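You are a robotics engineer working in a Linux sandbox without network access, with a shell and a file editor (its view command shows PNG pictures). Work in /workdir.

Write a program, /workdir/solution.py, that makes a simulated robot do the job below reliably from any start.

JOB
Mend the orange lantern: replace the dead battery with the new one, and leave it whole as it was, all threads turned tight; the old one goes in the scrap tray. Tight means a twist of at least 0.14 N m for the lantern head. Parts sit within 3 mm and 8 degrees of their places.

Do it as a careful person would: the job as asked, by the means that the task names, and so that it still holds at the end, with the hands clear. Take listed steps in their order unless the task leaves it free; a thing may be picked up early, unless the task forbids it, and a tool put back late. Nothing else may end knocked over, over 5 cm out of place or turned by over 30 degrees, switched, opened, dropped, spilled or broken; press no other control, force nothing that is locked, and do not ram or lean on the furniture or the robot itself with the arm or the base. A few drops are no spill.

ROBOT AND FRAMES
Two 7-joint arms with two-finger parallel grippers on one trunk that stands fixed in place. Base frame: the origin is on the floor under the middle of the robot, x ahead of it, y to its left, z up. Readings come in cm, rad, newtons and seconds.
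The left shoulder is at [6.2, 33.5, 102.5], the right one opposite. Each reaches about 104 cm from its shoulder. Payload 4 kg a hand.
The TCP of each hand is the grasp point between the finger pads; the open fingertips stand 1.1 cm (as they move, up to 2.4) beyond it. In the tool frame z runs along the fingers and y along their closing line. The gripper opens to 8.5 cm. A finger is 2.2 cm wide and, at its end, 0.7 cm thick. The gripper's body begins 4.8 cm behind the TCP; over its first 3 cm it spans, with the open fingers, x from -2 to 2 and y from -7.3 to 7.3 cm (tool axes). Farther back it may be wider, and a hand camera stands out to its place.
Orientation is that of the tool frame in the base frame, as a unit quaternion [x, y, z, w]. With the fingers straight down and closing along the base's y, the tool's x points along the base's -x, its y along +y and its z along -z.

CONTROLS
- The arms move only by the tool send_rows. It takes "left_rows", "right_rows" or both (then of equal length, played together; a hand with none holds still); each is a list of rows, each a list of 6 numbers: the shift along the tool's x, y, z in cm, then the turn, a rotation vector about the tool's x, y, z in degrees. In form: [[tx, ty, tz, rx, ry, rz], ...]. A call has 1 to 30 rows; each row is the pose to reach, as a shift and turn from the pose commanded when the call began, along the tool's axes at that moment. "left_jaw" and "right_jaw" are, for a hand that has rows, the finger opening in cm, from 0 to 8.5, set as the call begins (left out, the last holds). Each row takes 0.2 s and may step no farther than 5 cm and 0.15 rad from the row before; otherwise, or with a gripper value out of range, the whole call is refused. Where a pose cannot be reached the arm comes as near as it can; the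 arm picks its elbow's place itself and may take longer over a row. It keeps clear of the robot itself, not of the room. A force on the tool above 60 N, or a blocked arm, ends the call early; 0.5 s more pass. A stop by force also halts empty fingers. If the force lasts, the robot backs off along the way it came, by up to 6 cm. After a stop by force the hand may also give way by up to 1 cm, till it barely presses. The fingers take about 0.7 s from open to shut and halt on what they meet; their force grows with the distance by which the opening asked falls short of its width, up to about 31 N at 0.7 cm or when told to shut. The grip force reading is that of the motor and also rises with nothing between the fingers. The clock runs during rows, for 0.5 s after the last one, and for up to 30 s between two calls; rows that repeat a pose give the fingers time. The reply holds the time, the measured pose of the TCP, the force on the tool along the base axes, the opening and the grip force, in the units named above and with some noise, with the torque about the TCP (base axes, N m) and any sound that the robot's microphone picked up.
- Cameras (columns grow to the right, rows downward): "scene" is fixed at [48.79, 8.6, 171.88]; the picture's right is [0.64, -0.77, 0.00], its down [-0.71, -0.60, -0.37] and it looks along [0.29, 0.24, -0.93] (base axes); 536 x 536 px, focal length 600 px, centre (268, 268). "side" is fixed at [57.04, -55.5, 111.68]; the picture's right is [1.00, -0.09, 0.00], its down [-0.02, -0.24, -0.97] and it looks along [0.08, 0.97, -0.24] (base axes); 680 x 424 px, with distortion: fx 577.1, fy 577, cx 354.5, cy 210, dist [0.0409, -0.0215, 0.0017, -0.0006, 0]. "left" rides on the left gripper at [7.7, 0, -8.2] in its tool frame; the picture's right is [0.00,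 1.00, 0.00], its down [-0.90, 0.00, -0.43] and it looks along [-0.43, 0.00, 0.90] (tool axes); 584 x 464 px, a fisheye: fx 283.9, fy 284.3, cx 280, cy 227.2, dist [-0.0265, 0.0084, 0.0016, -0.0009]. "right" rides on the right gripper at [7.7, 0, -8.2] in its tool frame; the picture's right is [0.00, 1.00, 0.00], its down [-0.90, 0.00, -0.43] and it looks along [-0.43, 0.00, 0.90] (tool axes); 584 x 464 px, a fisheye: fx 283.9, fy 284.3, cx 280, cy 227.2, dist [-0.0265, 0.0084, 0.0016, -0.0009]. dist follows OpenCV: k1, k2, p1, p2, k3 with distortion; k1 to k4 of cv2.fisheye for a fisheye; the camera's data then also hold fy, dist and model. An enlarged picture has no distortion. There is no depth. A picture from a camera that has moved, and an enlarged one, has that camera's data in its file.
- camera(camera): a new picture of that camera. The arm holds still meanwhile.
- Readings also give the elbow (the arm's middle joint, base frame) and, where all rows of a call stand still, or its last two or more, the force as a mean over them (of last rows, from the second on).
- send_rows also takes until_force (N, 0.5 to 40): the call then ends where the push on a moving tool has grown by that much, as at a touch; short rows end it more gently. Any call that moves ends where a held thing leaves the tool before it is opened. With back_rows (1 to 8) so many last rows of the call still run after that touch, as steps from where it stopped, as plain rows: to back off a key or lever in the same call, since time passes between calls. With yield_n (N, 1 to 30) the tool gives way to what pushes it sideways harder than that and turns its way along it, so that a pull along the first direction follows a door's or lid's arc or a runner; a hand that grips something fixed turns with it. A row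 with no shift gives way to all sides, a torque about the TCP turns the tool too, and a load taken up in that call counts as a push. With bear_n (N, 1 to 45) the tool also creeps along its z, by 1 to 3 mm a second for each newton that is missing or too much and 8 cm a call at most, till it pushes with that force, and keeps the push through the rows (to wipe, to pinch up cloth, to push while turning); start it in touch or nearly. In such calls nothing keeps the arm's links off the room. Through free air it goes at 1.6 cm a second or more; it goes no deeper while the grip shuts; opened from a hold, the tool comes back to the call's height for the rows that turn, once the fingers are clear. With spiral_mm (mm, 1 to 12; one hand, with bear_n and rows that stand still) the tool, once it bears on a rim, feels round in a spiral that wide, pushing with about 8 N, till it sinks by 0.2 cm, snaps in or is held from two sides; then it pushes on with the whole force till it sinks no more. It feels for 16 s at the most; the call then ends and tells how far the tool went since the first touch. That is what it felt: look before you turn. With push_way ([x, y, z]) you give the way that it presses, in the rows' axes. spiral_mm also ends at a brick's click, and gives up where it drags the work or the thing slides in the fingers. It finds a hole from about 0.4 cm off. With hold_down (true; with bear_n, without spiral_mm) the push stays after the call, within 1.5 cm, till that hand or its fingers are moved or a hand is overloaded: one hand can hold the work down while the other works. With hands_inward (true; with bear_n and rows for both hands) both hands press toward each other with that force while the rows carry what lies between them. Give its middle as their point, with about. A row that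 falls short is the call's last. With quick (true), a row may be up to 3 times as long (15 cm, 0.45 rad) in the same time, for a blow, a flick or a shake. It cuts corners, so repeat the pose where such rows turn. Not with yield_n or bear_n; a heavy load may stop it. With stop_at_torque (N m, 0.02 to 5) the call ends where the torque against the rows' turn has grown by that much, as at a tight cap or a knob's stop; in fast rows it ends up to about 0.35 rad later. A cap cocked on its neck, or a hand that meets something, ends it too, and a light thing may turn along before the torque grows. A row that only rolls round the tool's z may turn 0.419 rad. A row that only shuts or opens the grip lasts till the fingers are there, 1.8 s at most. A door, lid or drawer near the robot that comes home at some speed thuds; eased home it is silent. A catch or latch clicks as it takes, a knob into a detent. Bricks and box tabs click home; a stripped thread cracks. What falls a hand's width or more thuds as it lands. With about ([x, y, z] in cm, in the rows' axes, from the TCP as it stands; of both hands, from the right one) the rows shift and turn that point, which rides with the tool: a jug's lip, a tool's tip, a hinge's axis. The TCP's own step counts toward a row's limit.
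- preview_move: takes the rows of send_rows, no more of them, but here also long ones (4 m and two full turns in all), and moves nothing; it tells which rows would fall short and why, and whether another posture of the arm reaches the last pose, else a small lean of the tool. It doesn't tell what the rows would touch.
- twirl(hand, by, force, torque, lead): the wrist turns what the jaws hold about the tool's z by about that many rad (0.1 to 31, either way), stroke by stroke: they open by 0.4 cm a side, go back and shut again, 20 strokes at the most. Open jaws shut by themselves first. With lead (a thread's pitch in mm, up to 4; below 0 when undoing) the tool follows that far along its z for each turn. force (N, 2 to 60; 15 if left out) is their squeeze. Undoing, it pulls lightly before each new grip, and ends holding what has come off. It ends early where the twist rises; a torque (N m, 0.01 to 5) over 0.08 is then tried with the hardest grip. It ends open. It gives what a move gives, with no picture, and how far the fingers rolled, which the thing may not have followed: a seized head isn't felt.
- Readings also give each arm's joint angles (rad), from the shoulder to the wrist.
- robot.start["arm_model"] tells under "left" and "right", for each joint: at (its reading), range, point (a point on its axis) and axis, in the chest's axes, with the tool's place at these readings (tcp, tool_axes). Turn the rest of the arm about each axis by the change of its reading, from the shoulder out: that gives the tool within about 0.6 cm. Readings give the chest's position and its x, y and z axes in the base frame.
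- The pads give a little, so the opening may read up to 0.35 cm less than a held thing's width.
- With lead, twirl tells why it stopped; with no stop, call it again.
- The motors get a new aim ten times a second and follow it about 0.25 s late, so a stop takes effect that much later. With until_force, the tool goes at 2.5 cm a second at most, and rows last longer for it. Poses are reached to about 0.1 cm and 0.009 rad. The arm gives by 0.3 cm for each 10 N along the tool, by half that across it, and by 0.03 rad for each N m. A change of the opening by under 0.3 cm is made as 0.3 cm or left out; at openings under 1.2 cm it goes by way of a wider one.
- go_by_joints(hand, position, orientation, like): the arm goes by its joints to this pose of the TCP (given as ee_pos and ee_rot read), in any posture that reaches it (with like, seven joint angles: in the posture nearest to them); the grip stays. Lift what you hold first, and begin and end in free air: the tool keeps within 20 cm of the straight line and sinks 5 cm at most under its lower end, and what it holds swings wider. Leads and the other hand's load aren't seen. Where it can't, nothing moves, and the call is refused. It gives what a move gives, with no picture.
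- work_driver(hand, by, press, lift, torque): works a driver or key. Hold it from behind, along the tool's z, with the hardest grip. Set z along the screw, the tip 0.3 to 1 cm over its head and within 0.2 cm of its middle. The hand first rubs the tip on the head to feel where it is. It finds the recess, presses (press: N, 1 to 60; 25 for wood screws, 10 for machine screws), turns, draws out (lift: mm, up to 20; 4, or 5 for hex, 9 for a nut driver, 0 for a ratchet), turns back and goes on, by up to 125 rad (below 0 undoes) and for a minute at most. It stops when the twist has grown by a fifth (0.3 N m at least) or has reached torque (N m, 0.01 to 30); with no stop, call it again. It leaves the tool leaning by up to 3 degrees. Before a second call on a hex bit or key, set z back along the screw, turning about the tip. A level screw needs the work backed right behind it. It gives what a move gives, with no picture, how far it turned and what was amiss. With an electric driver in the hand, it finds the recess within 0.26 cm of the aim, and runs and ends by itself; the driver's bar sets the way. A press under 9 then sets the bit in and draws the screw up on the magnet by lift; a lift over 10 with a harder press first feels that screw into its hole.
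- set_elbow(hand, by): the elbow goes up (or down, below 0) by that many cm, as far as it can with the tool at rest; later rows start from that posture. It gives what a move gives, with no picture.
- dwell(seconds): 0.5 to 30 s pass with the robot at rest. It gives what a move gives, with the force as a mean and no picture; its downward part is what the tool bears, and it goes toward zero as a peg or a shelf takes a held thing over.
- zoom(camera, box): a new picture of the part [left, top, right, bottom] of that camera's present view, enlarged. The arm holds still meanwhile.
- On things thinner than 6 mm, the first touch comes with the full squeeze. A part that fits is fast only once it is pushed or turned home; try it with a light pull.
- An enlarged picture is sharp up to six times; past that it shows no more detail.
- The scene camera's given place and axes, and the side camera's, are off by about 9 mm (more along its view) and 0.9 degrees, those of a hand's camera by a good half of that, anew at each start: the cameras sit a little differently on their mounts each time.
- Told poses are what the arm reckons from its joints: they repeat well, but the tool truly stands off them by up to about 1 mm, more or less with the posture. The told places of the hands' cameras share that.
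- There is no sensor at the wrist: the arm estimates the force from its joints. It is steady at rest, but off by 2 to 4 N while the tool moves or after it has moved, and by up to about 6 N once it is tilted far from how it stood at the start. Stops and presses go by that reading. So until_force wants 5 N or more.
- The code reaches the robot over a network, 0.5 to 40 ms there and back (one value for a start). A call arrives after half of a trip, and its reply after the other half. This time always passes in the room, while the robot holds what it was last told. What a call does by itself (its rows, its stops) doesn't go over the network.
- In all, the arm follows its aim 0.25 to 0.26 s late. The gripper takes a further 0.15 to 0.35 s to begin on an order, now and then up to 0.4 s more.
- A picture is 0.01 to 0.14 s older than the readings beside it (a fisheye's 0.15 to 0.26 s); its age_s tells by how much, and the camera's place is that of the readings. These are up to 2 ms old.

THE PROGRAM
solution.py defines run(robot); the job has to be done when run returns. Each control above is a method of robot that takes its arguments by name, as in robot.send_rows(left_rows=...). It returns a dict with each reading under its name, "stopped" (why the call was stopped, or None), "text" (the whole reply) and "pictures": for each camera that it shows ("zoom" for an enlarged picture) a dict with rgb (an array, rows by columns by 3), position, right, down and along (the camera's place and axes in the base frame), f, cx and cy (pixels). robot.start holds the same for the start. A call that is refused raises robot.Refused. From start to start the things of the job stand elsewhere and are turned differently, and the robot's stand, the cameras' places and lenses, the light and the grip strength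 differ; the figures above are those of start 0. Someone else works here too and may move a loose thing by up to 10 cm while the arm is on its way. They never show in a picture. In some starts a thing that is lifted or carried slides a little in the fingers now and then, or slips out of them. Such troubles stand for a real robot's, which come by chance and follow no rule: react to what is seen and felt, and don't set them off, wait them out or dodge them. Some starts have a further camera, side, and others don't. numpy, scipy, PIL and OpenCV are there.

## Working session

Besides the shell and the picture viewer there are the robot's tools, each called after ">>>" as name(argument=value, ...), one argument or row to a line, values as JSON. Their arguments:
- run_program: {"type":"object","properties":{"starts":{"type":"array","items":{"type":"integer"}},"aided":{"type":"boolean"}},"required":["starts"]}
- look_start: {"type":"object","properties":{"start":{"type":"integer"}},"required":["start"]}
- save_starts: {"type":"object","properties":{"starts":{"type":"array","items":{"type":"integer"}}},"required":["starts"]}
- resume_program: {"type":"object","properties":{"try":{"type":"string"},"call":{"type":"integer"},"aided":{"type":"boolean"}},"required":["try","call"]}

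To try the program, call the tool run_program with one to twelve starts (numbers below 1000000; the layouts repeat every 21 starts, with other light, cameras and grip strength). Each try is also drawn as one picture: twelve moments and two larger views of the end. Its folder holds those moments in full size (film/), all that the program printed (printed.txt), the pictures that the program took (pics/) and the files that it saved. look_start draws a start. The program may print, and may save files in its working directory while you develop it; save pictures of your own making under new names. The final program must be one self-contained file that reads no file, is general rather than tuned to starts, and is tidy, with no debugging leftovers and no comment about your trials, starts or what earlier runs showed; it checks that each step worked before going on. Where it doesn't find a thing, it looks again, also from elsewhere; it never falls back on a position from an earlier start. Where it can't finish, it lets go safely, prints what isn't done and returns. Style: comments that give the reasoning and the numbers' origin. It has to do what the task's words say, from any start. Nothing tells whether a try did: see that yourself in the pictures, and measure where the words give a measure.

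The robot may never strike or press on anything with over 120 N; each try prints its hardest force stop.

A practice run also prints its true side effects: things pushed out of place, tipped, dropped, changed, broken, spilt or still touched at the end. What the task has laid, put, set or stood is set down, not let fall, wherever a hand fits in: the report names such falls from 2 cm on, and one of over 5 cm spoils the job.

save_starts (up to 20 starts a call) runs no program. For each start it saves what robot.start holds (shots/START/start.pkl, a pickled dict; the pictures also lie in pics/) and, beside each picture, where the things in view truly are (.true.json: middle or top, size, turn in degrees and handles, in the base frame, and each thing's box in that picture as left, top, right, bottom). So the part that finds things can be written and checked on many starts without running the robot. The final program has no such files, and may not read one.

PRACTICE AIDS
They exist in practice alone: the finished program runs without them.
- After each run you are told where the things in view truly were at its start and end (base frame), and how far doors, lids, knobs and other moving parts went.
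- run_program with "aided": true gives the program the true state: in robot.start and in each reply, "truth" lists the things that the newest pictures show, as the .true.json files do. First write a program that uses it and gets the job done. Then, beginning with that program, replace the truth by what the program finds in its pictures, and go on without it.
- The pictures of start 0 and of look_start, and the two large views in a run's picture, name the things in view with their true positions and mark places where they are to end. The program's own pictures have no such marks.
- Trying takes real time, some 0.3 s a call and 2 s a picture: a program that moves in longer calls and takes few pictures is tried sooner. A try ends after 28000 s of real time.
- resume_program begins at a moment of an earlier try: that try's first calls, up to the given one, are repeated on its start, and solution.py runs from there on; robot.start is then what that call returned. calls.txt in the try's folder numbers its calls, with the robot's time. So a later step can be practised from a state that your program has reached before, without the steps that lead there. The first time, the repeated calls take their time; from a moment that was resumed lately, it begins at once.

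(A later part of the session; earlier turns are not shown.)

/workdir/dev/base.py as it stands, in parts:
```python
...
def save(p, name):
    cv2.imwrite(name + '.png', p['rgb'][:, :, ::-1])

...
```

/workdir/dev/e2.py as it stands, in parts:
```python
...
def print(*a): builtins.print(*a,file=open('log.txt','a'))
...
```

View /workdir/runs/031_start5018/film.png

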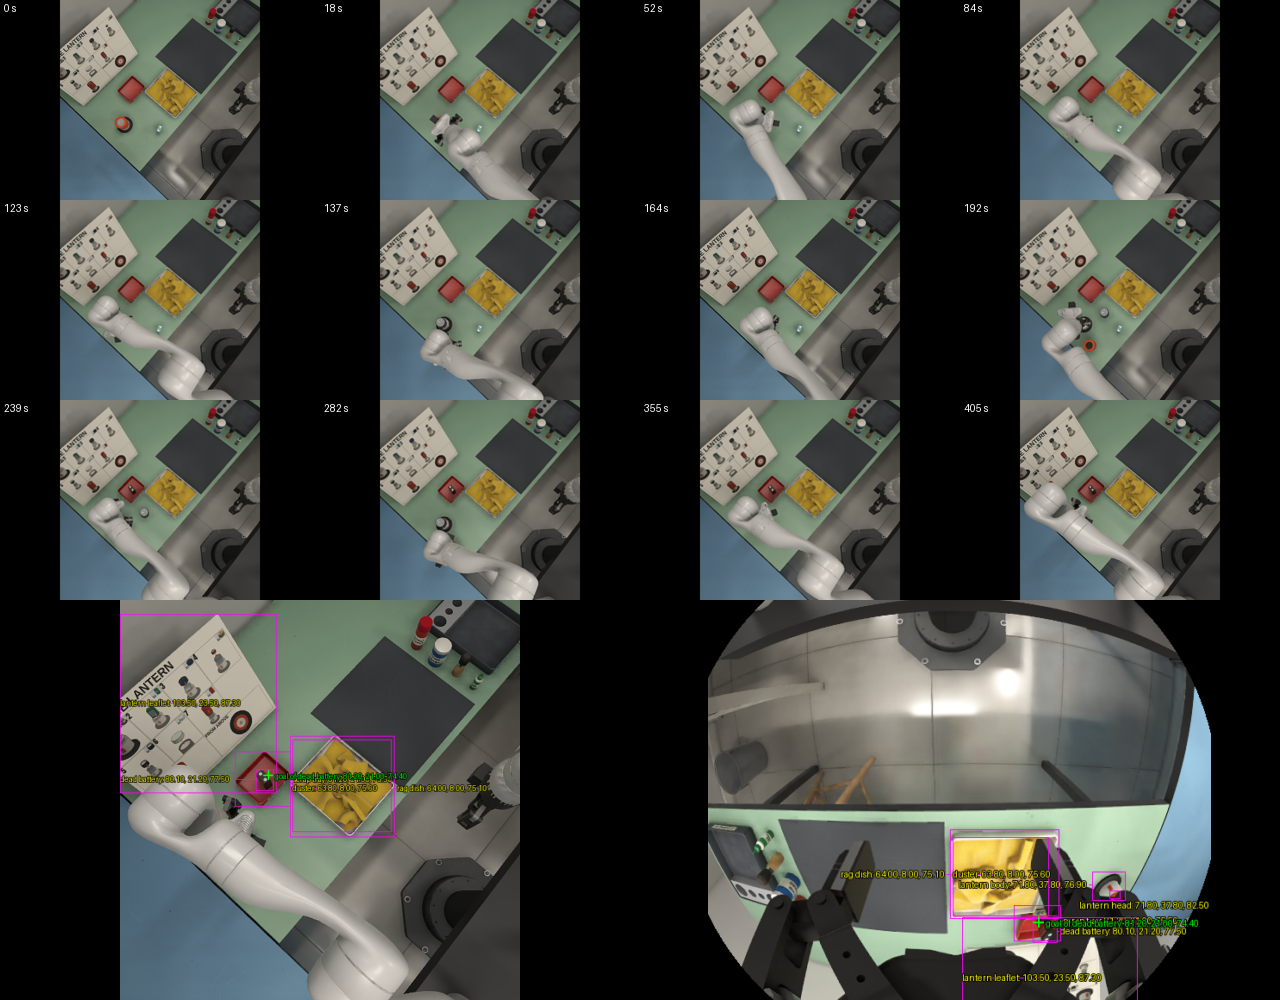

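>>> run_program(
  starts=[5028,5029,5030,5032,5033,5035,5036,5037,5038,7001,7010,7019],
)

```text
start 5028: the program ran to its end; ended at 425 s after 282 calls; force stops 0; side effects: none; picture: runs/032_start5028/film.png
truly, at the start (base frame, cm): lantern body middle [69.3, -24.6, 76.9], turned 176.0 degrees; new battery middle [76.0, -37.5, 77.1], turned -42.0 degrees; reflector cup middle [69.3, -24.6, 83.3], turned 176.0 degrees; thick lens middle [69.3, -24.6, 85.0], turned 176.0 degrees; lantern head middle [69.3, -24.6, 82.5], turned 176.0 degrees; scrap tray inside top [68.7, -46.1, 74.4], turned -135.0 degrees; duster middle [47.2, -43.0, 75.6], its own corners [[47.7, -30.6, 74.6], [33.4, -42.1, 74.5], [48.4, -56.8, 74.5], [61.3, -44.1, 74.5]], 54% lying open; rag dish middle [47.4, -43.1, 75.1], turned -135.0 degrees; scrap tray middle [68.7, -46.1, 75.5], turned -135.0 degrees; lantern leaflet middle [85.5, -60.8, 87.3], turned -127.0 degrees
truly, at the end (base frame, cm): lantern body middle [70.7, -24.5, 76.9], turned -178.0 degrees; new battery middle [70.7, -24.5, 78.3], turned 2.0 degrees; light puck middle [70.7, -24.5, 82.6], turned -178.0 degrees; reflector cup middle [70.6, -24.5, 83.3], turned -178.0 degrees; thick lens middle [70.6, -24.5, 85.0], turned -178.0 degrees; lantern head middle [70.7, -24.5, 82.5], turned -82.0 degrees; dead battery middle [67.7, -45.8, 77.5], turned 169.0 degrees; scrap tray inside top [68.7, -46.1, 74.4], turned -135.0 degrees; scrap tray middle [68.7, -46.1, 75.5], turned -135.0 degrees; duster middle [47.2, -43.0, 75.6], its own corners [[47.7, -30.6, 74.6], [33.4, -42.1, 74.5], [48.4, -56.8, 74.5], [61.3, -44.1, 74.5]], 54% lying open; rag dish middle [47.4, -43.1, 75.1], turned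 -135.0 degrees; lantern leaflet middle [85.5, -60.8, 87.3], turned -127.0 degrees

start 5029: the program ran to its end; ended at 406 s after 272 calls; force stops 0; side effects: none; picture: runs/032_start5029/film.png
truly, at the start (base frame, cm): lantern body middle [63.8, 34.0, 76.9], turned -41.0 degrees; new battery middle [53.5, 21.4, 77.1], turned 44.0 degrees; reflector cup middle [63.8, 34.0, 83.3], turned -41.0 degrees; thick lens middle [63.8, 34.0, 85.0], turned -41.0 degrees; lantern head middle [63.8, 34.0, 82.5], turned -41.0 degrees; scrap tray inside top [81.2, 21.0, 74.4], turned -90.0 degrees; duster middle [63.8, 8.0, 75.6], its own corners [[55.3, 17.1, 74.6], [53.4, -1.1, 74.5], [74.4, -1.0, 74.5], [74.6, 17.1, 74.5]], 54% lying open; rag dish middle [64.0, 8.0, 75.1], turned -90.0 degrees
truly, at the end (base frame, cm): lantern body middle [64.4, 33.9, 76.9], turned -54.0 degrees; new battery middle [64.5, 33.9, 78.3], turned -54.0 degrees; contact cap middle [64.4, 33.9, 80.9], turned -53.0 degrees; light puck middle [64.4, 34.0, 82.6], turned -53.0 degrees; reflector cup middle [64.4, 33.9, 83.3], turned -53.0 degrees; thick lens middle [64.4, 33.9, 85.0], turned -53.0 degrees; lantern head middle [64.4, 33.9, 82.5], turned 1.0 degrees; dead battery middle [80.2, 21.2, 77.5], turned -9.0 degrees; scrap tray inside top [81.2, 21.0, 74.4], turned -90.0 degrees; scrap tray middle [81.2, 21.0, 75.5], turned -90.0 degrees; duster middle [63.8, 8.0, 75.6], its own corners [[55.3, 17.1, 74.6], [53.4, -1.1, 74.5], [74.4, -1.0, 74.5], [74.6, 17.1, 74.5]], 54% lying open; rag dish middle [64.0, 8.0, 75.1], turned -90.0 degrees; lantern leaflet middle [103.9, 30.8, 87.3], turned -97.0 degrees

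start 5030: the program ran to its end; ended at 430 s after 283 calls; force stops 0; side effects: none; picture: runs/032_start5030/film.png
truly, at the start (base frame, cm): lantern body middle [74.7, 28.4, 76.9], turned -97.0 degrees; new battery middle [62.0, 27.2, 77.1], turned 127.0 degrees; reflector cup middle [74.7, 28.4, 83.3], turned -97.0 degrees; thick lens middle [74.7, 28.4, 85.0], turned -97.0 degrees; lantern head middle [74.7, 28.4, 82.5], turned -97.0 degrees; scrap tray inside top [86.2, 21.0, 74.4], turned -90.0 degrees; duster middle [68.8, 8.0, 75.6], its own corners [[60.3, 17.1, 74.6], [58.4, -1.1, 74.5], [79.4, -1.0, 74.5], [79.6, 17.1, 74.5]], 54% lying open; rag dish middle [69.0, 8.0, 75.1], turned -90.0 degrees
truly, at the end (base frame, cm): lantern body middle [75.7, 27.9, 76.9], turned -107.0 degrees; new battery middle [75.6, 28.0, 78.3], turned -107.0 degrees; contact cap middle [75.6, 28.0, 80.9], turned -107.0 degrees; light puck middle [75.6, 27.9, 82.6], turned -107.0 degrees; reflector cup middle [75.6, 27.9, 83.3], turned -107.0 degrees; thick lens middle [75.6, 27.9, 85.0], turned -107.0 degrees; lantern head middle [75.7, 27.9, 82.5], turned -53.0 degrees; dead battery middle [85.1, 21.1, 77.5], turned 172.0 degrees; scrap tray inside top [86.2, 21.0, 74.4], turned -90.0 degrees; scrap tray middle [86.2, 21.0, 75.5], turned -90.0 degrees; duster middle [68.8, 8.0, 75.6], its own corners [[60.3, 17.1, 74.6], [58.4, -1.1, 74.5], [79.4, -1.0, 74.5], [79.6, 17.1, 74.5]], 54% lying open; rag dish middle [69.0, 8.0, 75.1], turned -90.0 degrees; lantern leaflet middle [105.8, 38.0, 87.3], turned -85.0 degrees

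start 5032: the program ran to its end; ended at 400 s after 270 calls; force stops 0; side effects: none; picture: runs/032_start5032/film.png
truly, at the start (base frame, cm): lantern body middle [61.4, 31.8, 76.9], turned -59.0 degrees; new battery middle [58.4, 22.3, 77.1], turned 130.0 degrees; reflector cup middle [61.4, 31.8, 83.3], turned -59.0 degrees; thick lens middle [61.4, 31.8, 85.0], turned -59.0 degrees; lantern head middle [61.4, 31.8, 82.5], turned -59.0 degrees; scrap tray inside top [81.2, 21.0, 74.4], turned -90.0 degrees; duster middle [63.8, 8.0, 75.6], its own corners [[55.3, 17.1, 74.6], [53.4, -1.1, 74.5], [74.4, -1.0, 74.5], [74.6, 17.1, 74.5]], 54% lying open; rag dish middle [64.0, 8.0, 75.1], turned -90.0 degrees
truly, at the end (base frame, cm): lantern body middle [62.1, 32.1, 76.9], turned -66.0 degrees; new battery middle [62.2, 32.1, 78.3], turned 114.0 degrees; contact cap middle [62.1, 32.1, 80.9], turned -65.0 degrees; light puck middle [62.2, 32.1, 82.6], turned -65.0 degrees; reflector cup middle [62.2, 32.1, 83.3], turned -63.0 degrees; thick lens middle [62.1, 32.1, 85.0], turned -63.0 degrees; lantern head middle [62.1, 32.1, 82.5], turned -18.0 degrees; dead battery middle [80.2, 21.2, 77.5], turned -9.0 degrees; scrap tray inside top [81.2, 21.0, 74.4], turned -90.0 degrees; scrap tray middle [81.2, 21.0, 75.5], turned -90.0 degrees; duster middle [63.8, 8.0, 75.6], its own corners [[55.3, 17.1, 74.6], [53.4, -1.1, 74.5], [74.4, -1.0, 74.5], [74.6, 17.1, 74.5]], 54% lying open; rag dish middle [64.0, 8.0, 75.1], turned -90.0 degrees; lantern leaflet middle [99.5, 39.4, 87.3], turned -92.0 degrees

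start 5033: the program ran to its end; ended at 407 s after 276 calls; force stops 0; side effects: none; picture: runs/032_start5033/film.png
truly, at the start (base frame, cm): lantern body middle [64.8, 31.7, 76.9], turned -123.0 degrees; new battery middle [57.8, 21.6, 77.1], turned 26.0 degrees; reflector cup middle [64.8, 31.7, 83.3], turned -123.0 degrees; thick lens middle [64.8, 31.7, 85.0], turned -123.0 degrees; lantern head middle [64.8, 31.7, 82.5], turned -123.0 degrees; scrap tray inside top [81.2, 21.0, 74.4], turned -90.0 degrees; duster middle [63.8, 8.0, 75.6], its own corners [[55.3, 17.1, 74.6], [53.4, -1.1, 74.5], [74.4, -1.0, 74.5], [74.6, 17.1, 74.5]], 54% lying open; card holder middle [42.0, 86.2, 74.9], turned 0.0 degrees; rag dish middle [64.0, 8.0, 75.1], turned -90.0 degrees
truly, at the end (base frame, cm): lantern body middle [66.0, 31.4, 76.9], turned -129.0 degrees; new battery middle [66.0, 31.4, 78.3], turned 51.0 degrees; contact cap middle [65.9, 31.4, 80.9], turned -130.0 degrees; light puck middle [66.0, 31.5, 82.6], turned -130.0 degrees; reflector cup middle [66.0, 31.5, 83.3], turned -130.0 degrees; thick lens middle [65.9, 31.5, 85.0], turned -130.0 degrees; lantern head middle [66.0, 31.4, 82.5], turned -65.0 degrees; dead battery middle [80.2, 21.1, 77.5], turned 171.0 degrees; scrap tray inside top [81.2, 21.0, 74.4], turned -90.0 degrees; scrap tray middle [81.2, 21.0, 75.5], turned -90.0 degrees; duster middle [63.8, 8.0, 75.6], its own corners [[55.3, 17.1, 74.6], [53.4, -1.1, 74.5], [74.4, -1.0, 74.5], [74.6, 17.1, 74.5]], 54% lying open; rag dish middle [64.0, 8.0, 75.1], turned -90.0 degrees; lantern leaflet middle [103.2, 26.1, 87.3], turned -102.0 degrees

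start 5035: the program ran to its end; ended at 441 s after 284 calls; force stops 0; side effects: none; picture: runs/032_start5035/film.png
truly, at the start (base frame, cm): lantern body middle [62.4, 34.5, 76.9], turned -108.0 degrees; new battery middle [71.2, 34.1, 77.1], turned 54.0 degrees; reflector cup middle [62.4, 34.5, 83.3], turned -108.0 degrees; thick lens middle [62.4, 34.5, 85.0], turned -108.0 degrees; lantern head middle [62.4, 34.5, 82.5], turned -108.0 degrees; scrap tray inside top [81.2, 21.0, 74.4], turned -90.0 degrees; duster middle [63.8, 8.0, 75.6], its own corners [[55.3, 17.1, 74.6], [53.4, -1.1, 74.5], [74.4, -1.0, 74.5], [74.6, 17.1, 74.5]], 54% lying open; card holder middle [42.0, 86.2, 74.9], turned 0.0 degrees; rag dish middle [64.0, 8.0, 75.1], turned -90.0 degrees
truly, at the end (base frame, cm): lantern body middle [63.3, 34.9, 76.9], turned -120.0 degrees; new battery middle [63.4, 34.9, 78.3], turned 60.0 degrees; contact cap middle [63.3, 35.0, 80.9], turned -120.0 degrees; light puck middle [63.3, 35.0, 82.6], turned -120.0 degrees; reflector cup middle [63.3, 35.0, 83.3], turned -120.0 degrees; thick lens middle [63.4, 34.9, 85.0], turned -120.0 degrees; lantern head middle [63.3, 34.9, 82.5], turned 49.0 degrees; dead battery middle [80.1, 21.1, 77.5], turned 171.0 degrees; scrap tray inside top [81.2, 21.0, 74.4], turned -90.0 degrees; scrap tray middle [81.2, 21.0, 75.5], turned -90.0 degrees; duster middle [63.8, 8.0, 75.6], its own corners [[55.3, 17.1, 74.6], [53.4, -1.1, 74.5], [74.4, -1.0, 74.5], [74.6, 17.1, 74.5]], 54% lying open; rag dish middle [64.0, 8.0, 75.1], turned -90.0 degrees; lantern leaflet middle [101.8, 25.2, 87.3], turned -90.0 degrees

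start 5036: the program ran to its end; ended at 434 s after 296 calls; force stops 0; side effects: none; picture: runs/032_start5036/film.png
truly, at the start (base frame, cm): lantern body middle [68.7, 36.3, 76.9], turned -104.0 degrees; new battery middle [61.0, 27.7, 77.1], turned 99.0 degrees; reflector cup middle [68.7, 36.3, 83.3], turned -104.0 degrees; thick lens middle [68.7, 36.3, 85.0], turned -104.0 degrees; lantern head middle [68.7, 36.3, 82.5], turned -104.0 degrees; scrap tray inside top [81.2, 21.0, 74.4], turned -90.0 degrees; duster middle [63.8, 8.0, 75.6], its own corners [[55.3, 17.1, 74.6], [53.4, -1.1, 74.5], [74.4, -1.0, 74.5], [74.6, 17.1, 74.5]], 54% lying open; rag dish middle [64.0, 8.0, 75.1], turned -90.0 degrees
truly, at the end (base frame, cm): lantern body middle [69.5, 36.2, 76.9], turned -127.0 degrees; new battery middle [69.5, 36.1, 78.3], turned -128.0 degrees; contact cap middle [69.5, 36.2, 80.9], turned -126.0 degrees; light puck middle [69.4, 36.1, 82.6], turned -127.0 degrees; reflector cup middle [69.4, 36.1, 83.3], turned -127.0 degrees; thick lens middle [69.4, 36.1, 85.0], turned -127.0 degrees; lantern head middle [69.5, 36.2, 82.5], turned -37.0 degrees; dead battery middle [80.1, 21.1, 77.5], turned 171.0 degrees; scrap tray inside top [81.2, 21.0, 74.4], turned -90.0 degrees; scrap tray middle [81.2, 21.0, 75.5], turned -90.0 degrees; lantern leaflet middle [101.8, 35.9, 87.3], turned -91.0 degrees; duster middle [63.8, 8.0, 75.6], its own corners [[55.3, 17.1, 74.6], [53.4, -1.1, 74.5], [74.4, -1.0, 74.5], [74.6, 17.1, 74.5]], 54% lying open; rag dish middle [64.0, 8.0, 75.1], turned -90.0 degrees

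start 5037: the program ran to its end; ended at 409 s after 271 calls; force stops 0; side effects: none; picture: runs/032_start5037/film.png
truly, at the start (base frame, cm): lantern body middle [59.9, 34.2, 76.9], turned -124.0 degrees; new battery middle [71.9, 30.2, 77.1], turned 169.0 degrees; reflector cup middle [59.9, 34.2, 83.3], turned -124.0 degrees; thick lens middle [59.9, 34.2, 85.0], turned -124.0 degrees; lantern head middle [59.9, 34.2, 82.5], turned -124.0 degrees; scrap tray inside top [81.2, 21.0, 74.4], turned -90.0 degrees; duster middle [63.8, 8.0, 75.6], its own corners [[55.3, 17.1, 74.6], [53.4, -1.1, 74.5], [74.4, -1.0, 74.5], [74.6, 17.1, 74.5]], 54% lying open; rag dish middle [64.0, 8.0, 75.1], turned -90.0 degrees; card holder middle [42.0, 86.2, 74.9], turned 0.0 degrees
truly, at the end (base frame, cm): lantern body middle [60.2, 34.3, 76.9], turned -131.0 degrees; new battery middle [60.2, 34.3, 78.3], turned -131.0 degrees; contact cap middle [60.1, 34.3, 80.9], turned -132.0 degrees; light puck middle [60.1, 34.3, 82.6], turned -132.0 degrees; reflector cup middle [60.1, 34.3, 83.3], turned -131.0 degrees; thick lens middle [60.0, 34.3, 85.0], turned -131.0 degrees; lantern head middle [60.2, 34.3, 82.5], turned 54.0 degrees; dead battery middle [80.5, 21.1, 77.5], turned 171.0 degrees; scrap tray inside top [81.2, 21.0, 74.4], turned -90.0 degrees; scrap tray middle [81.2, 21.0, 75.5], turned -90.0 degrees; duster middle [63.8, 8.0, 75.6], its own corners [[55.3, 17.1, 74.6], [53.4, -1.1, 74.5], [74.4, -1.0, 74.5], [74.6, 17.1, 74.5]], 54% lying open; rag dish middle [64.0, 8.0, 75.1], turned -90.0 degrees; lantern leaflet middle [98.2, 34.4, 87.3], turned -92.0 degrees

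start 5038: the program ran to its end; ended at 429 s after 278 calls; force stops 0; side effects: none; picture: runs/032_start5038/film.png
truly, at the start (base frame, cm): lantern body middle [67.2, 45.4, 76.9], turned -85.0 degrees; new battery middle [59.7, 32.5, 77.1], turned -63.0 degrees; reflector cup middle [67.2, 45.4, 83.3], turned -85.0 degrees; thick lens middle [67.2, 45.4, 85.0], turned -85.0 degrees; lantern head middle [67.2, 45.4, 82.5], turned -85.0 degrees; scrap tray inside top [71.2, 31.8, 74.4], turned -92.0 degrees; duster middle [63.8, 13.0, 75.6], its own corners [[55.3, 22.1, 74.6], [53.4, 3.9, 74.5], [74.4, 4.0, 74.5], [74.6, 22.1, 74.5]], 54% lying open; rag dish middle [64.0, 13.0, 75.1], turned -90.0 degrees; scrap tray middle [71.2, 31.8, 75.5], turned -92.0 degrees
truly, at the end (base frame, cm): lantern body middle [68.2, 46.1, 76.9], turned -91.0 degrees; new battery middle [68.3, 46.1, 78.3], turned 90.0 degrees; contact cap middle [68.2, 46.1, 80.9], turned -91.0 degrees; light puck middle [68.2, 46.1, 82.6], turned -91.0 degrees; reflector cup middle [68.3, 46.2, 83.3], turned -91.0 degrees; thick lens middle [68.3, 46.2, 85.0], turned -91.0 degrees; lantern head middle [68.2, 46.1, 82.5], turned 29.0 degrees; dead battery middle [70.2, 31.9, 77.5], turned 179.0 degrees; scrap tray inside top [71.2, 31.8, 74.4], turned -92.0 degrees; scrap tray middle [71.2, 31.8, 75.5], turned -92.0 degrees; lantern leaflet middle [93.8, 29.8, 87.3], turned -89.0 degrees; duster middle [63.8, 13.0, 75.6], its own corners [[55.3, 22.1, 74.6], [53.4, 3.9, 74.5], [74.4, 4.0, 74.5], [74.6, 22.1, 74.5]], 54% lying open; rag dish middle [64.0, 13.0, 75.1], turned -90.0 degrees

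start 7001: the program ran to its end; ended at 443 s after 292 calls; force stops 0; side effects: none; picture: runs/032_start7001/film.png
truly, at the start (base frame, cm): lantern body middle [64.4, 38.1, 76.9], turned -104.0 degrees; new battery middle [62.8, 28.4, 77.1], turned 11.0 degrees; reflector cup middle [64.4, 38.1, 83.3], turned -104.0 degrees; thick lens middle [64.4, 38.1, 85.0], turned -104.0 degrees; lantern head middle [64.4, 38.1, 82.5], turned -104.0 degrees; scrap tray inside top [81.2, 26.0, 74.4], turned -90.0 degrees; duster middle [63.8, 13.0, 75.6], its own corners [[55.3, 22.1, 74.6], [53.4, 3.9, 74.5], [74.4, 4.0, 74.5], [74.6, 22.1, 74.5]], 54% lying open; rag dish middle [64.0, 13.0, 75.1], turned -90.0 degrees
truly, at the end (base frame, cm): lantern body middle [65.8, 38.3, 76.9], turned -117.0 degrees; new battery middle [65.7, 38.3, 78.3], turned 63.0 degrees; contact cap middle [65.7, 38.3, 80.9], turned -118.0 degrees; light puck middle [65.7, 38.3, 82.6], turned -118.0 degrees; reflector cup middle [65.7, 38.3, 83.3], turned -118.0 degrees; thick lens middle [65.7, 38.3, 85.0], turned -118.0 degrees; lantern head middle [65.8, 38.3, 82.5], turned -69.0 degrees; dead battery middle [80.2, 26.1, 77.5], turned 174.0 degrees; scrap tray inside top [81.2, 26.0, 74.4], turned -90.0 degrees; scrap tray middle [81.2, 26.0, 75.5], turned -90.0 degrees; duster middle [63.8, 13.0, 75.6], its own corners [[55.3, 22.1, 74.6], [53.4, 3.9, 74.5], [74.4, 4.0, 74.5], [74.6, 22.1, 74.5]], 54% lying open; rag dish middle [64.0, 13.0, 75.1], turned -90.0 degrees; lantern leaflet middle [102.2, 39.4, 87.3], turned -94.0 degrees

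start 7010: the program ran to its end; ended at 420 s after 269 calls; force stops 0; side effects: none; picture: runs/032_start7010/film.png
truly, at the start (base frame, cm): lantern body middle [68.7, 36.3, 76.9], turned -104.0 degrees; new battery middle [61.0, 27.7, 77.1], turned 99.0 degrees; reflector cup middle [68.7, 36.3, 83.3], turned -104.0 degrees; thick lens middle [68.7, 36.3, 85.0], turned -104.0 degrees; lantern head middle [68.7, 36.3, 82.5], turned -104.0 degrees; scrap tray inside top [81.2, 21.0, 74.4], turned -90.0 degrees; duster middle [63.8, 8.0, 75.6], its own corners [[55.3, 17.1, 74.6], [53.4, -1.1, 74.5], [74.4, -1.0, 74.5], [74.6, 17.1, 74.5]], 54% lying open; rag dish middle [64.0, 8.0, 75.1], turned -90.0 degrees
truly, at the end (base frame, cm): lantern body middle [69.4, 35.8, 76.9], turned -109.0 degrees; new battery middle [69.4, 35.8, 78.3], turned -109.0 degrees; contact cap middle [69.3, 35.8, 80.9], turned -108.0 degrees; light puck middle [69.3, 35.8, 82.6], turned -108.0 degrees; reflector cup middle [69.3, 35.8, 83.3], turned -108.0 degrees; thick lens middle [69.3, 35.7, 85.0], turned -108.0 degrees; lantern head middle [69.4, 35.8, 82.5], turned -115.0 degrees; dead battery middle [80.1, 21.1, 77.5], turned 171.0 degrees; scrap tray inside top [81.2, 21.0, 74.4], turned -90.0 degrees; scrap tray middle [81.2, 21.0, 75.5], turned -90.0 degrees; lantern leaflet middle [101.8, 35.9, 87.3], turned -91.0 degrees; duster middle [63.8, 8.0, 75.6], its own corners [[55.3, 17.1, 74.6], [53.4, -1.1, 74.5], [74.4, -1.0, 74.5], [74.6, 17.1, 74.5]], 54% lying open; rag dish middle [64.0, 8.0, 75.1], turned -90.0 degrees

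start 7019: the program ran to its end; ended at 437 s after 282 calls; force stops 0; side effects: none; picture: runs/032_start7019/film.png
truly, at the start (base frame, cm): lantern body middle [62.1, 30.5, 76.9], turned -71.0 degrees; new battery middle [70.7, 33.7, 77.1], turned -110.0 degrees; reflector cup middle [62.1, 30.5, 83.3], turned -71.0 degrees; thick lens middle [62.1, 30.5, 85.0], turned -71.0 degrees; lantern head middle [62.1, 30.5, 82.5], turned -71.0 degrees; scrap tray inside top [81.2, 21.0, 74.4], turned -90.0 degrees; duster middle [63.8, 8.0, 75.6], its own corners [[55.3, 17.1, 74.6], [53.4, -1.1, 74.5], [74.4, -1.0, 74.5], [74.6, 17.1, 74.5]], 54% lying open; rag dish middle [64.0, 8.0, 75.1], turned -90.0 degrees
truly, at the end (base frame, cm): lantern body middle [63.1, 30.2, 76.9], turned -83.0 degrees; new battery middle [63.0, 30.2, 78.3], turned 97.0 degrees; contact cap middle [63.0, 30.3, 80.9], turned -83.0 degrees; light puck middle [62.9, 30.2, 82.6], turned -82.0 degrees; reflector cup middle [63.0, 30.3, 83.3], turned -82.0 degrees; thick lens middle [62.9, 30.3, 85.0], turned -83.0 degrees; lantern head middle [63.1, 30.2, 82.5], turned -36.0 degrees; dead battery middle [80.1, 21.1, 77.5], turned -9.0 degrees; scrap tray inside top [81.2, 21.0, 74.4], turned -90.0 degrees; scrap tray middle [81.2, 21.0, 75.5], turned -90.0 degrees; duster middle [63.8, 8.0, 75.6], its own corners [[55.3, 17.1, 74.6], [53.4, -1.1, 74.5], [74.4, -1.0, 74.5], [74.6, 17.1, 74.5]], 54% lying open; rag dish middle [64.0, 8.0, 75.1], turned -90.0 degrees; lantern leaflet middle [101.4, 17.3, 87.3], turned -87.0 degrees
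```

```bash
cd /workdir; for d in runs/032_*; do echo "$d: $(wc -c < $d/printed.txt) bytes"; cat $d/printed.txt | head -5; done; grep -nEi "polar|terminal|plus|minus|either way|half turn|way round|symmetr" solution.py; sed -n 1,120p solution.py
```

```text
runs/032_start5028: 0 bytes
runs/032_start5029: 0 bytes
runs/032_start5030: 0 bytes
runs/032_start5032: 0 bytes
runs/032_start5033: 0 bytes
runs/032_start5035: 0 bytes
runs/032_start5036: 0 bytes
runs/032_start5037: 0 bytes
runs/032_start5038: 0 bytes
runs/032_start7001: 0 bytes
runs/032_start7010: 0 bytes
runs/032_start7019: 0 bytes
83:def standing_battery(surface, terminal):
84:    """A battery with its wide side along x, and terminals of that radius."""
86:            (drum((terminal, 6.29), x=-1), 'trim'), (drum((terminal, 6.29), x=1), 'trim')]
640:            (case, surface), *terminals = top.parts
641:            proud = [(np.maximum(case, [-9, -9, NECK - top.seat - rise]), surface)] + terminals
1403:        """Its two terminals are alike, so it fits either way round."""
"""Change the battery of the orange lantern.

The lantern is a white body on a black foot. The battery stands in a pocket of the body, on it
rests a loose stack (contact cap, light, reflector, lens), and the orange head is screwed down
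over that. One arm unscrews the head, lifts the stack off in one piece, swaps the batteries and
builds the lantern up again, pressing the foot on the bench so that the body doesn't turn along.

Each thing is measured just before it is handled, by fitting its outline to the edges in the
hand camera's picture. Lengths are in cm and angles in degrees.
"""
import contextlib
import copy
import math

import cv2
import numpy as np
from scipy import ndimage
from scipy.spatial.transform import Rotation

UP = np.array([0.0, 0.0, 1.0])
DOWN = Rotation.from_quat([0, 1, 0, 0])     # the tool with its fingers straight down, at yaw 0
STILL = [0.0] * 6


class GiveUp(Exception):
    """The job can't be carried on."""


class Lost(Exception):
    """The thing that should be in the fingers isn't."""


def turn(axis, angle):
    return Rotation.from_euler(axis, angle, degrees=True)


def attitude(yaw, lean=0.0, bank=0.0):
    """The tool pointing down, turned by yaw, then leant about the fingers' closing line. That line
    is level unless a move has fallen short and left it banked."""
    return turn('z', yaw) * turn('x', bank) * DOWN * turn('y', lean)


def nearest(angle, to, period=360):
    return angle + period * round((to - angle) / period)


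def bearing(vector):
    return math.degrees(math.atan2(vector[1], vector[0]))


def apart(points, point):
    """Distance as seen from above."""
    return np.linalg.norm(np.asarray(points)[..., :2] - point[:2], axis=-1)


# ---------------------------------------------------------------------------------------------
# Shapes. A shape is a list of convex parts (corner points, surface), each hiding those before
# it as seen from above. Its origin is the middle of its underside. The sizes are the parts'
# own, measured by fitting these outlines to close-up pictures.

def drum(*sections, x=0.0):
    """A round part from its (radius, height) sections."""
    around = np.radians(np.arange(0, 360, 6))
    return np.vstack([np.c_[x + r * np.cos(around), r * np.sin(around), np.full(60, z)]
                      for r, z in sections])


def block(xs, ys, zs):
    return np.array([[x, y, z] for x in xs for y in ys for z in zs], float)


def rounded(half_x, half_y, z, radius=0.95):
    """A rectangle with round corners, with points all along its sides as a fisheye bends them."""
    circle, x, y = drum((8, z)), half_x - radius, half_y - radius
    core = np.clip(circle, [-x, -y, z], [x, y, z])
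    return core + radius * (circle - core) / np.linalg.norm(circle - core, axis=1, keepdims=True)


def posed(parts, at, rotation=Rotation.identity()):
    return [(rotation.apply(points) + at, surface) for points, surface in parts]


def standing_battery(surface, terminal):
    """A battery with its wide side along x, and terminals of that radius."""
    return [(block((-1.74, 1.74), (-1.09, 1.09), (0, 6.1)), surface),
            (drum((terminal, 6.29), x=-1), 'trim'), (drum((terminal, 6.29), x=1), 'trim')]


def toppled_battery(surface, band, label):
    """A battery on its wide side. Its top is toward +x, which the two fields of its label show."""
    return [(block((-3.05, 3.05), (-1.74, 1.74), (0, 2.18)), surface),
            (block((-1.5, -0.1), (-1.6, 1.6), (2.18,)), band),
            (block((-0.1, 2.55), (-1.6, 1.6), (2.18,)), label)]


NECK = 5.8      # height of the body's top, into which the pocket is sunk
TRAVEL = 0.6    # of the head on its thread: three turns of 2 mm
BODY = [(drum((4.19, 0), (4.19, 0.85)), 'dark'),
        (drum((2.8, 1.03), (2.8, 4.75), (2.35, NECK)), 'white')]
POCKET = [(drum((2.35, NECK)), 'trim'), (block((-1.81, 1.81), (-1.16, 1.16), (NECK,)), 'dark')]
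STACK = [(drum((2.39, 0.15), (2.38, 2.15)), 'blue'), (drum((2.33, 2.15), (2.33, 5.07)), 'black'),
         (drum((2.07, 4.95), (2.04, 5.87)), 'trim')]
HEAD = [(drum((2.85, 0), (2.85, 6.97), (2.72, 7.25)), 'orange'), (drum((1.8, 7.25)), 'hole')]
TRAY = [(np.vstack([rounded(5.7, 4.7, 0), rounded(6, 5, 2.7), rounded(6, 5, 3)]), 'red')]


def finger_length(gap):
    """How far the fingertips stand beyond the TCP: they swing on links 5.7 long, which stand
    straight at an opening of 1.2 and give the stated 1.1 at the full opening."""
    return 2.4 - 5.715 + math.sqrt(5.715 ** 2 - (gap / 2 - 0.59) ** 2)


def gripper(gap):
    """Body, pads, knuckles and links of the gripper in the tool frame."""
    tip, half = finger_length(gap), gap / 2
    parts = [block((-2, 2), (-7.3, 7.3), (-7.8, -5.4))]
    for side in (1, -1):
        parts += [block((-1.1, 1.1), (half, half + 0.8), (tip - 0.1, tip - 3.9)) * [1, side, 1],
                  block((-1.4, 1.4), (half + 0.7, half + 2.2), (tip - 2.4, tip - 5)) * [1, side, 1],
                  np.vstack([block((-1.5, 1.5), (half + 0.2, half + 3.5), (tip - 4.6,)),
```

View /workdir/runs/032_start5036/film.png

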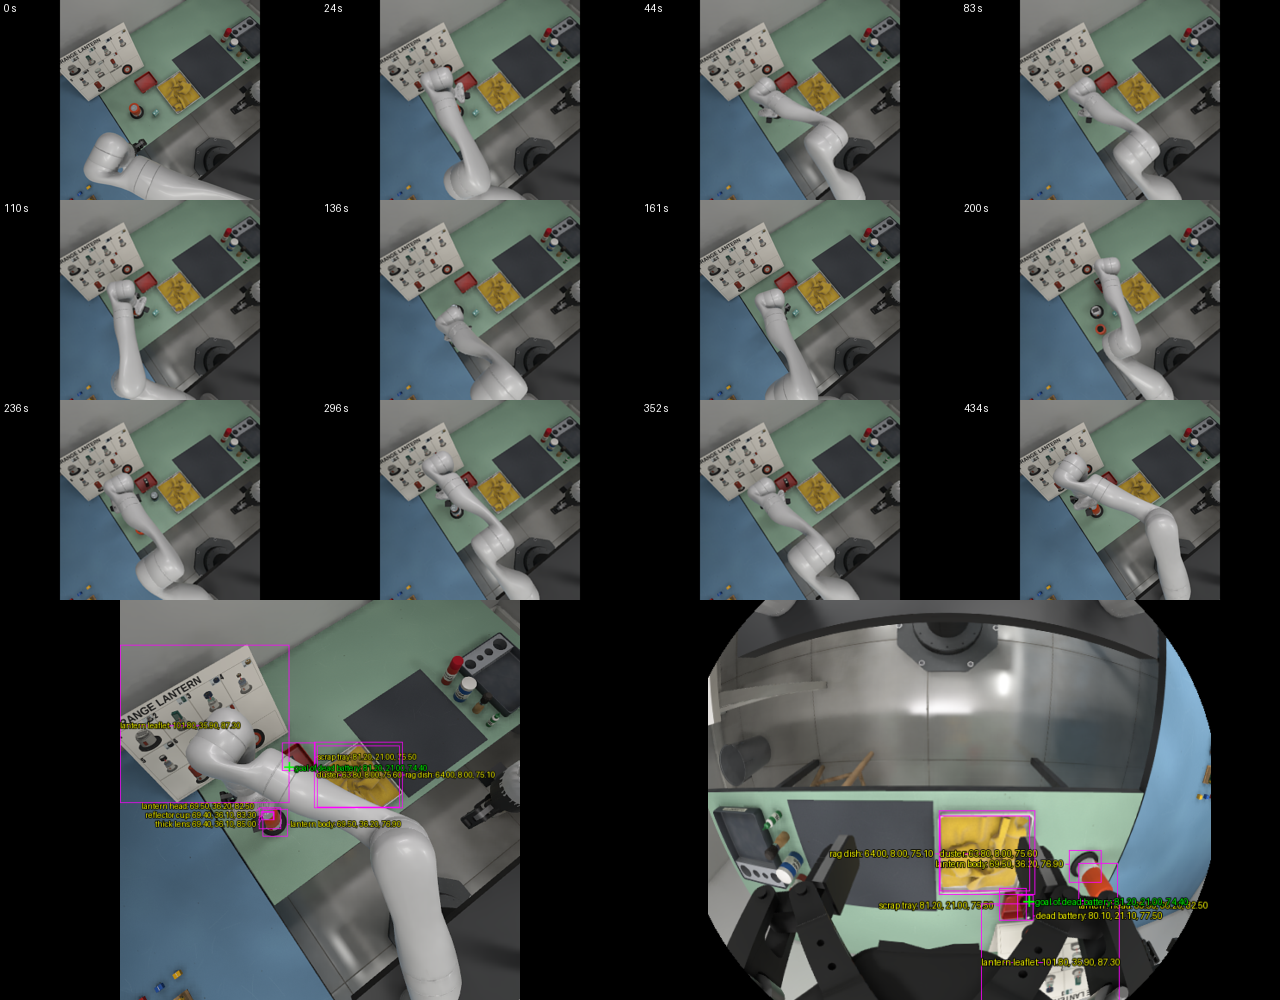

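```bash
cd /workdir; ls runs/032_start5032/pics | head -80; ls; ls dev | head -100; find . -iname "*leaf*" | head -20
```

```text
000_left.json
000_left.png
000_right.json
000_right.png
000_scene.json
000_scene.png
000_side.json
000_side.png
004_left.json
004_left.png
006_zoom.json
006_zoom.png
009_zoom.json
009_zoom.png
010_left.json
010_left.png
014_zoom.json
014_zoom.png
019_zoom.json
019_zoom.png
020_left.json
020_left.png
021_left.json
021_left.png
023_zoom.json
023_zoom.png
027_zoom.json
027_zoom.png
034_zoom.json
034_zoom.png
042_zoom.json
042_zoom.png
052_zoom.json
052_zoom.png
062_zoom.json
062_zoom.png
072_zoom.json
072_zoom.png
080_zoom.json
080_zoom.png
084_zoom.json
084_zoom.png
085_left.json
085_left.png
086_scene.json
086_scene.png
088_zoom.json
088_zoom.png
092_zoom.json
092_zoom.png
099_zoom.json
099_zoom.png
102_zoom.json
102_zoom.png
106_zoom.json
106_zoom.png
109_zoom.json
109_zoom.png
111_zoom.json
111_zoom.png
112_left.json
112_left.png
113_scene.json
113_scene.png
115_zoom.json
115_zoom.png
117_zoom.json
117_zoom.png
124_zoom.json
124_zoom.png
125_zoom.json
125_zoom.png
127_zoom.json
127_zoom.png
131_zoom.json
131_zoom.png
137_zoom.json
137_zoom.png
141_zoom.json
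141_zoom.png
dev
pics
runs
shots
solution.py
src
start0
base.py
col.py
col2.py
debug.py
e1.py
e2.py
ed.py
holds.pkl
inject.py
last.sh
lib.py
m1.png
m2.png
mk.sh
mkset.py
mm.py
montage.py
mounts.pkl
pp.py
set.pkl
show.py
src_v1
src_v2
src_v3
stackset.pkl
sum.sh
t1.py
t10.py
t11.py
t12.py
t13.py
t14.py
t15.py
t16.py
t17.py
t18.py
t19.py
t2.py
t20.py
t21.py
t22.py
t3.py
t4.py
t5.py
t6.py
t7.py
t8.py
t9.py
v0.py
v1.py
```

```bash
cd /workdir; python3 - <<'E'
from PIL import Image, ImageDraw
import glob
fs=sorted(glob.glob('runs/032_start5032/pics/*_zoom.png'))
print(len(fs))
W=200
cols=8
rows=(len(fs)+cols-1)//cols
M=Image.new('RGB',(cols*W,rows*W))
d=ImageDraw.Draw(M)
for i,f in enumerate(fs):
    im=Image.open(f).convert('RGB'); im.thumbnail((W,W))
    M.paste(im,((i%cols)*W,(i//cols)*W)); d.text(((i%cols)*W+3,(i//cols)*W+3),f.split('/')[-1][:3],fill=(255,255,0))
M.save('/tmp/mont.png')
E
ls pics | head -40; ls runs | head -30; sed -n 1395,1425p solution.py
```

```text
76
002_start0
003_start0
004_start0
005_start0
006_start0
007_start0
008_start0
009_start0
010_start0
011_start0
012_start0
013_start0
014_start1
015_start1
016_start1
017_start1
018_start10
018_start11
018_start13
018_start14
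018_start15
018_start2
018_start3
018_start4
018_start5
018_start7
018_start8
018_start9
019_start100
019_start109
            self.pick(thing, wish)
            self.fit_in(square)
            self.let_go(thing)
            self.locate(thing)
        if not self.seated(thing):
            raise GiveUp(f"the {thing.name} doesn't stay in its place")

    def put_battery_in(self):
        """Its two terminals are alike, so it fits either way round."""
        self.put_on(self.new)

    def put_stack_on(self):
        """The stack is gripped so that it goes back as it was with the wrist near its middle."""
        arm, lantern, stack = self.arm, self.lantern, self.stack
        self.put_on(stack, nearest(stack.yaw - lantern.yaw + arm.outward(lantern.at),
                                   arm.outward(stack.at)))

    def screw_head_on(self):
        """Run the head down to 40 degrees short of its stop, tighten it and see that it is down."""
        arm, head, lantern = self.arm, self.head, self.lantern

        def start():
            return arm.outward(lantern.at) + ROLL - 10

        if self.seated(head):
            self.grip(head, start)
        else:
            self.pick(head)
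            self.fit_in(start, TRAVEL, 0.2)     # caught on the neck's rim it is only 0.35 too high
        self.undone = THREAD
        for count in range(4):
```

View /tmp/mont.png

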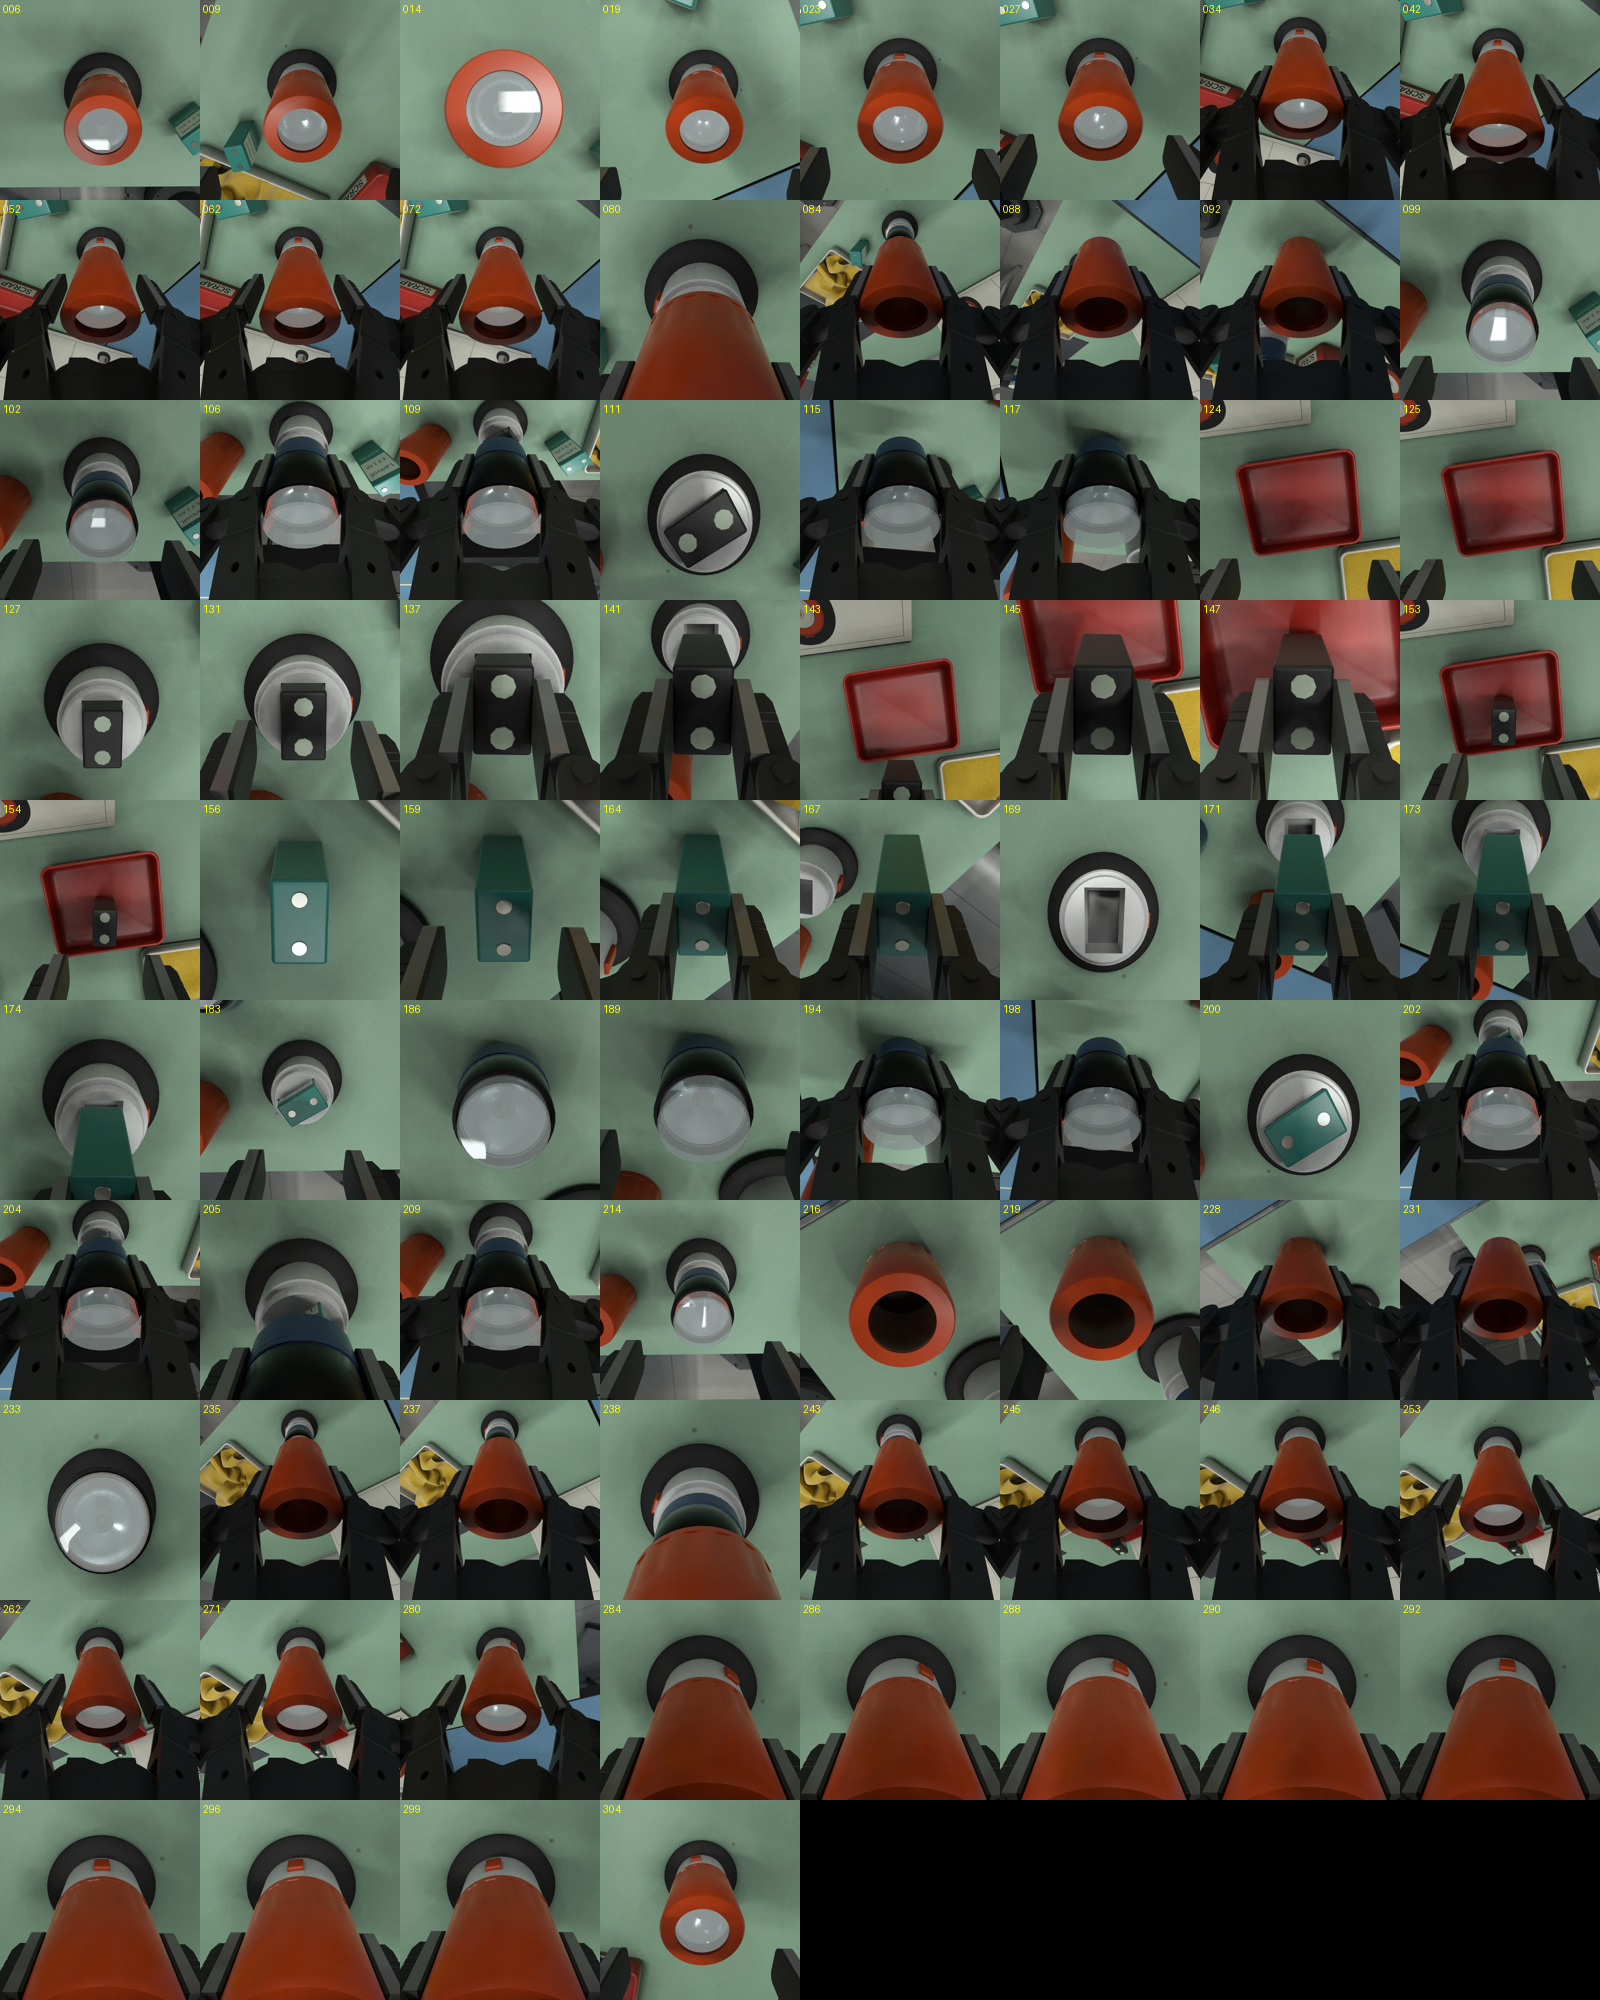

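```bash
cd /workdir; ls runs/002_start0 runs/002_start0/pics runs/003_start0/pics runs/004_start0/pics | head -90; cat runs/002_start0/calls.txt | cut -c1-160 | head -20
```

```text
runs/002_start0:
calls.txt
film
film.png
lan.png
lan_side.png
p1.png
p2.png
p3.png
p4.png
p5.png
p6.png
p7.png
pics
poster.png
printed.txt
solution.py

runs/002_start0/pics:
000_left.json
000_left.png
000_right.json
000_right.png
000_scene.json
000_scene.png
000_side.json
000_side.png
001_zoom.json
001_zoom.png
002_zoom.json
002_zoom.png
003_zoom.json
003_zoom.png
004_zoom.json
004_zoom.png
005_zoom.json
005_zoom.png
006_zoom.json
006_zoom.png
007_zoom.json
007_zoom.png
008_zoom.json
008_zoom.png
009_zoom.json
009_zoom.png
010_zoom.json
010_zoom.png

runs/003_start0/pics:
000_left.json
000_left.png
000_right.json
000_right.png
000_scene.json
000_scene.png
000_side.json
000_side.png
003_left.json
003_left.png
004_zoom.json
004_zoom.png
007_left.json
007_left.png
008_zoom.json
008_zoom.png
010_left.json
010_left.png
011_zoom.json
011_zoom.png
013_side.json
013_side.png
016_side.json
016_side.png
018_side.json
018_side.png

runs/004_start0/pics:
000_left.json
000_left.png
000_right.json
000_right.png
000_scene.json
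000_scene.png
000_side.json
000_side.png
006_side.json
006_side.png
009_side.json
009_side.png
011_side.json
1 0.1 s zoom
2 0.1 s zoom
3 0.1 s zoom
4 0.2 s zoom
5 0.2 s zoom
6 0.3 s zoom
7 0.4 s zoom
8 0.4 s zoom
9 0.5 s zoom
10 0.5 s zoom
```

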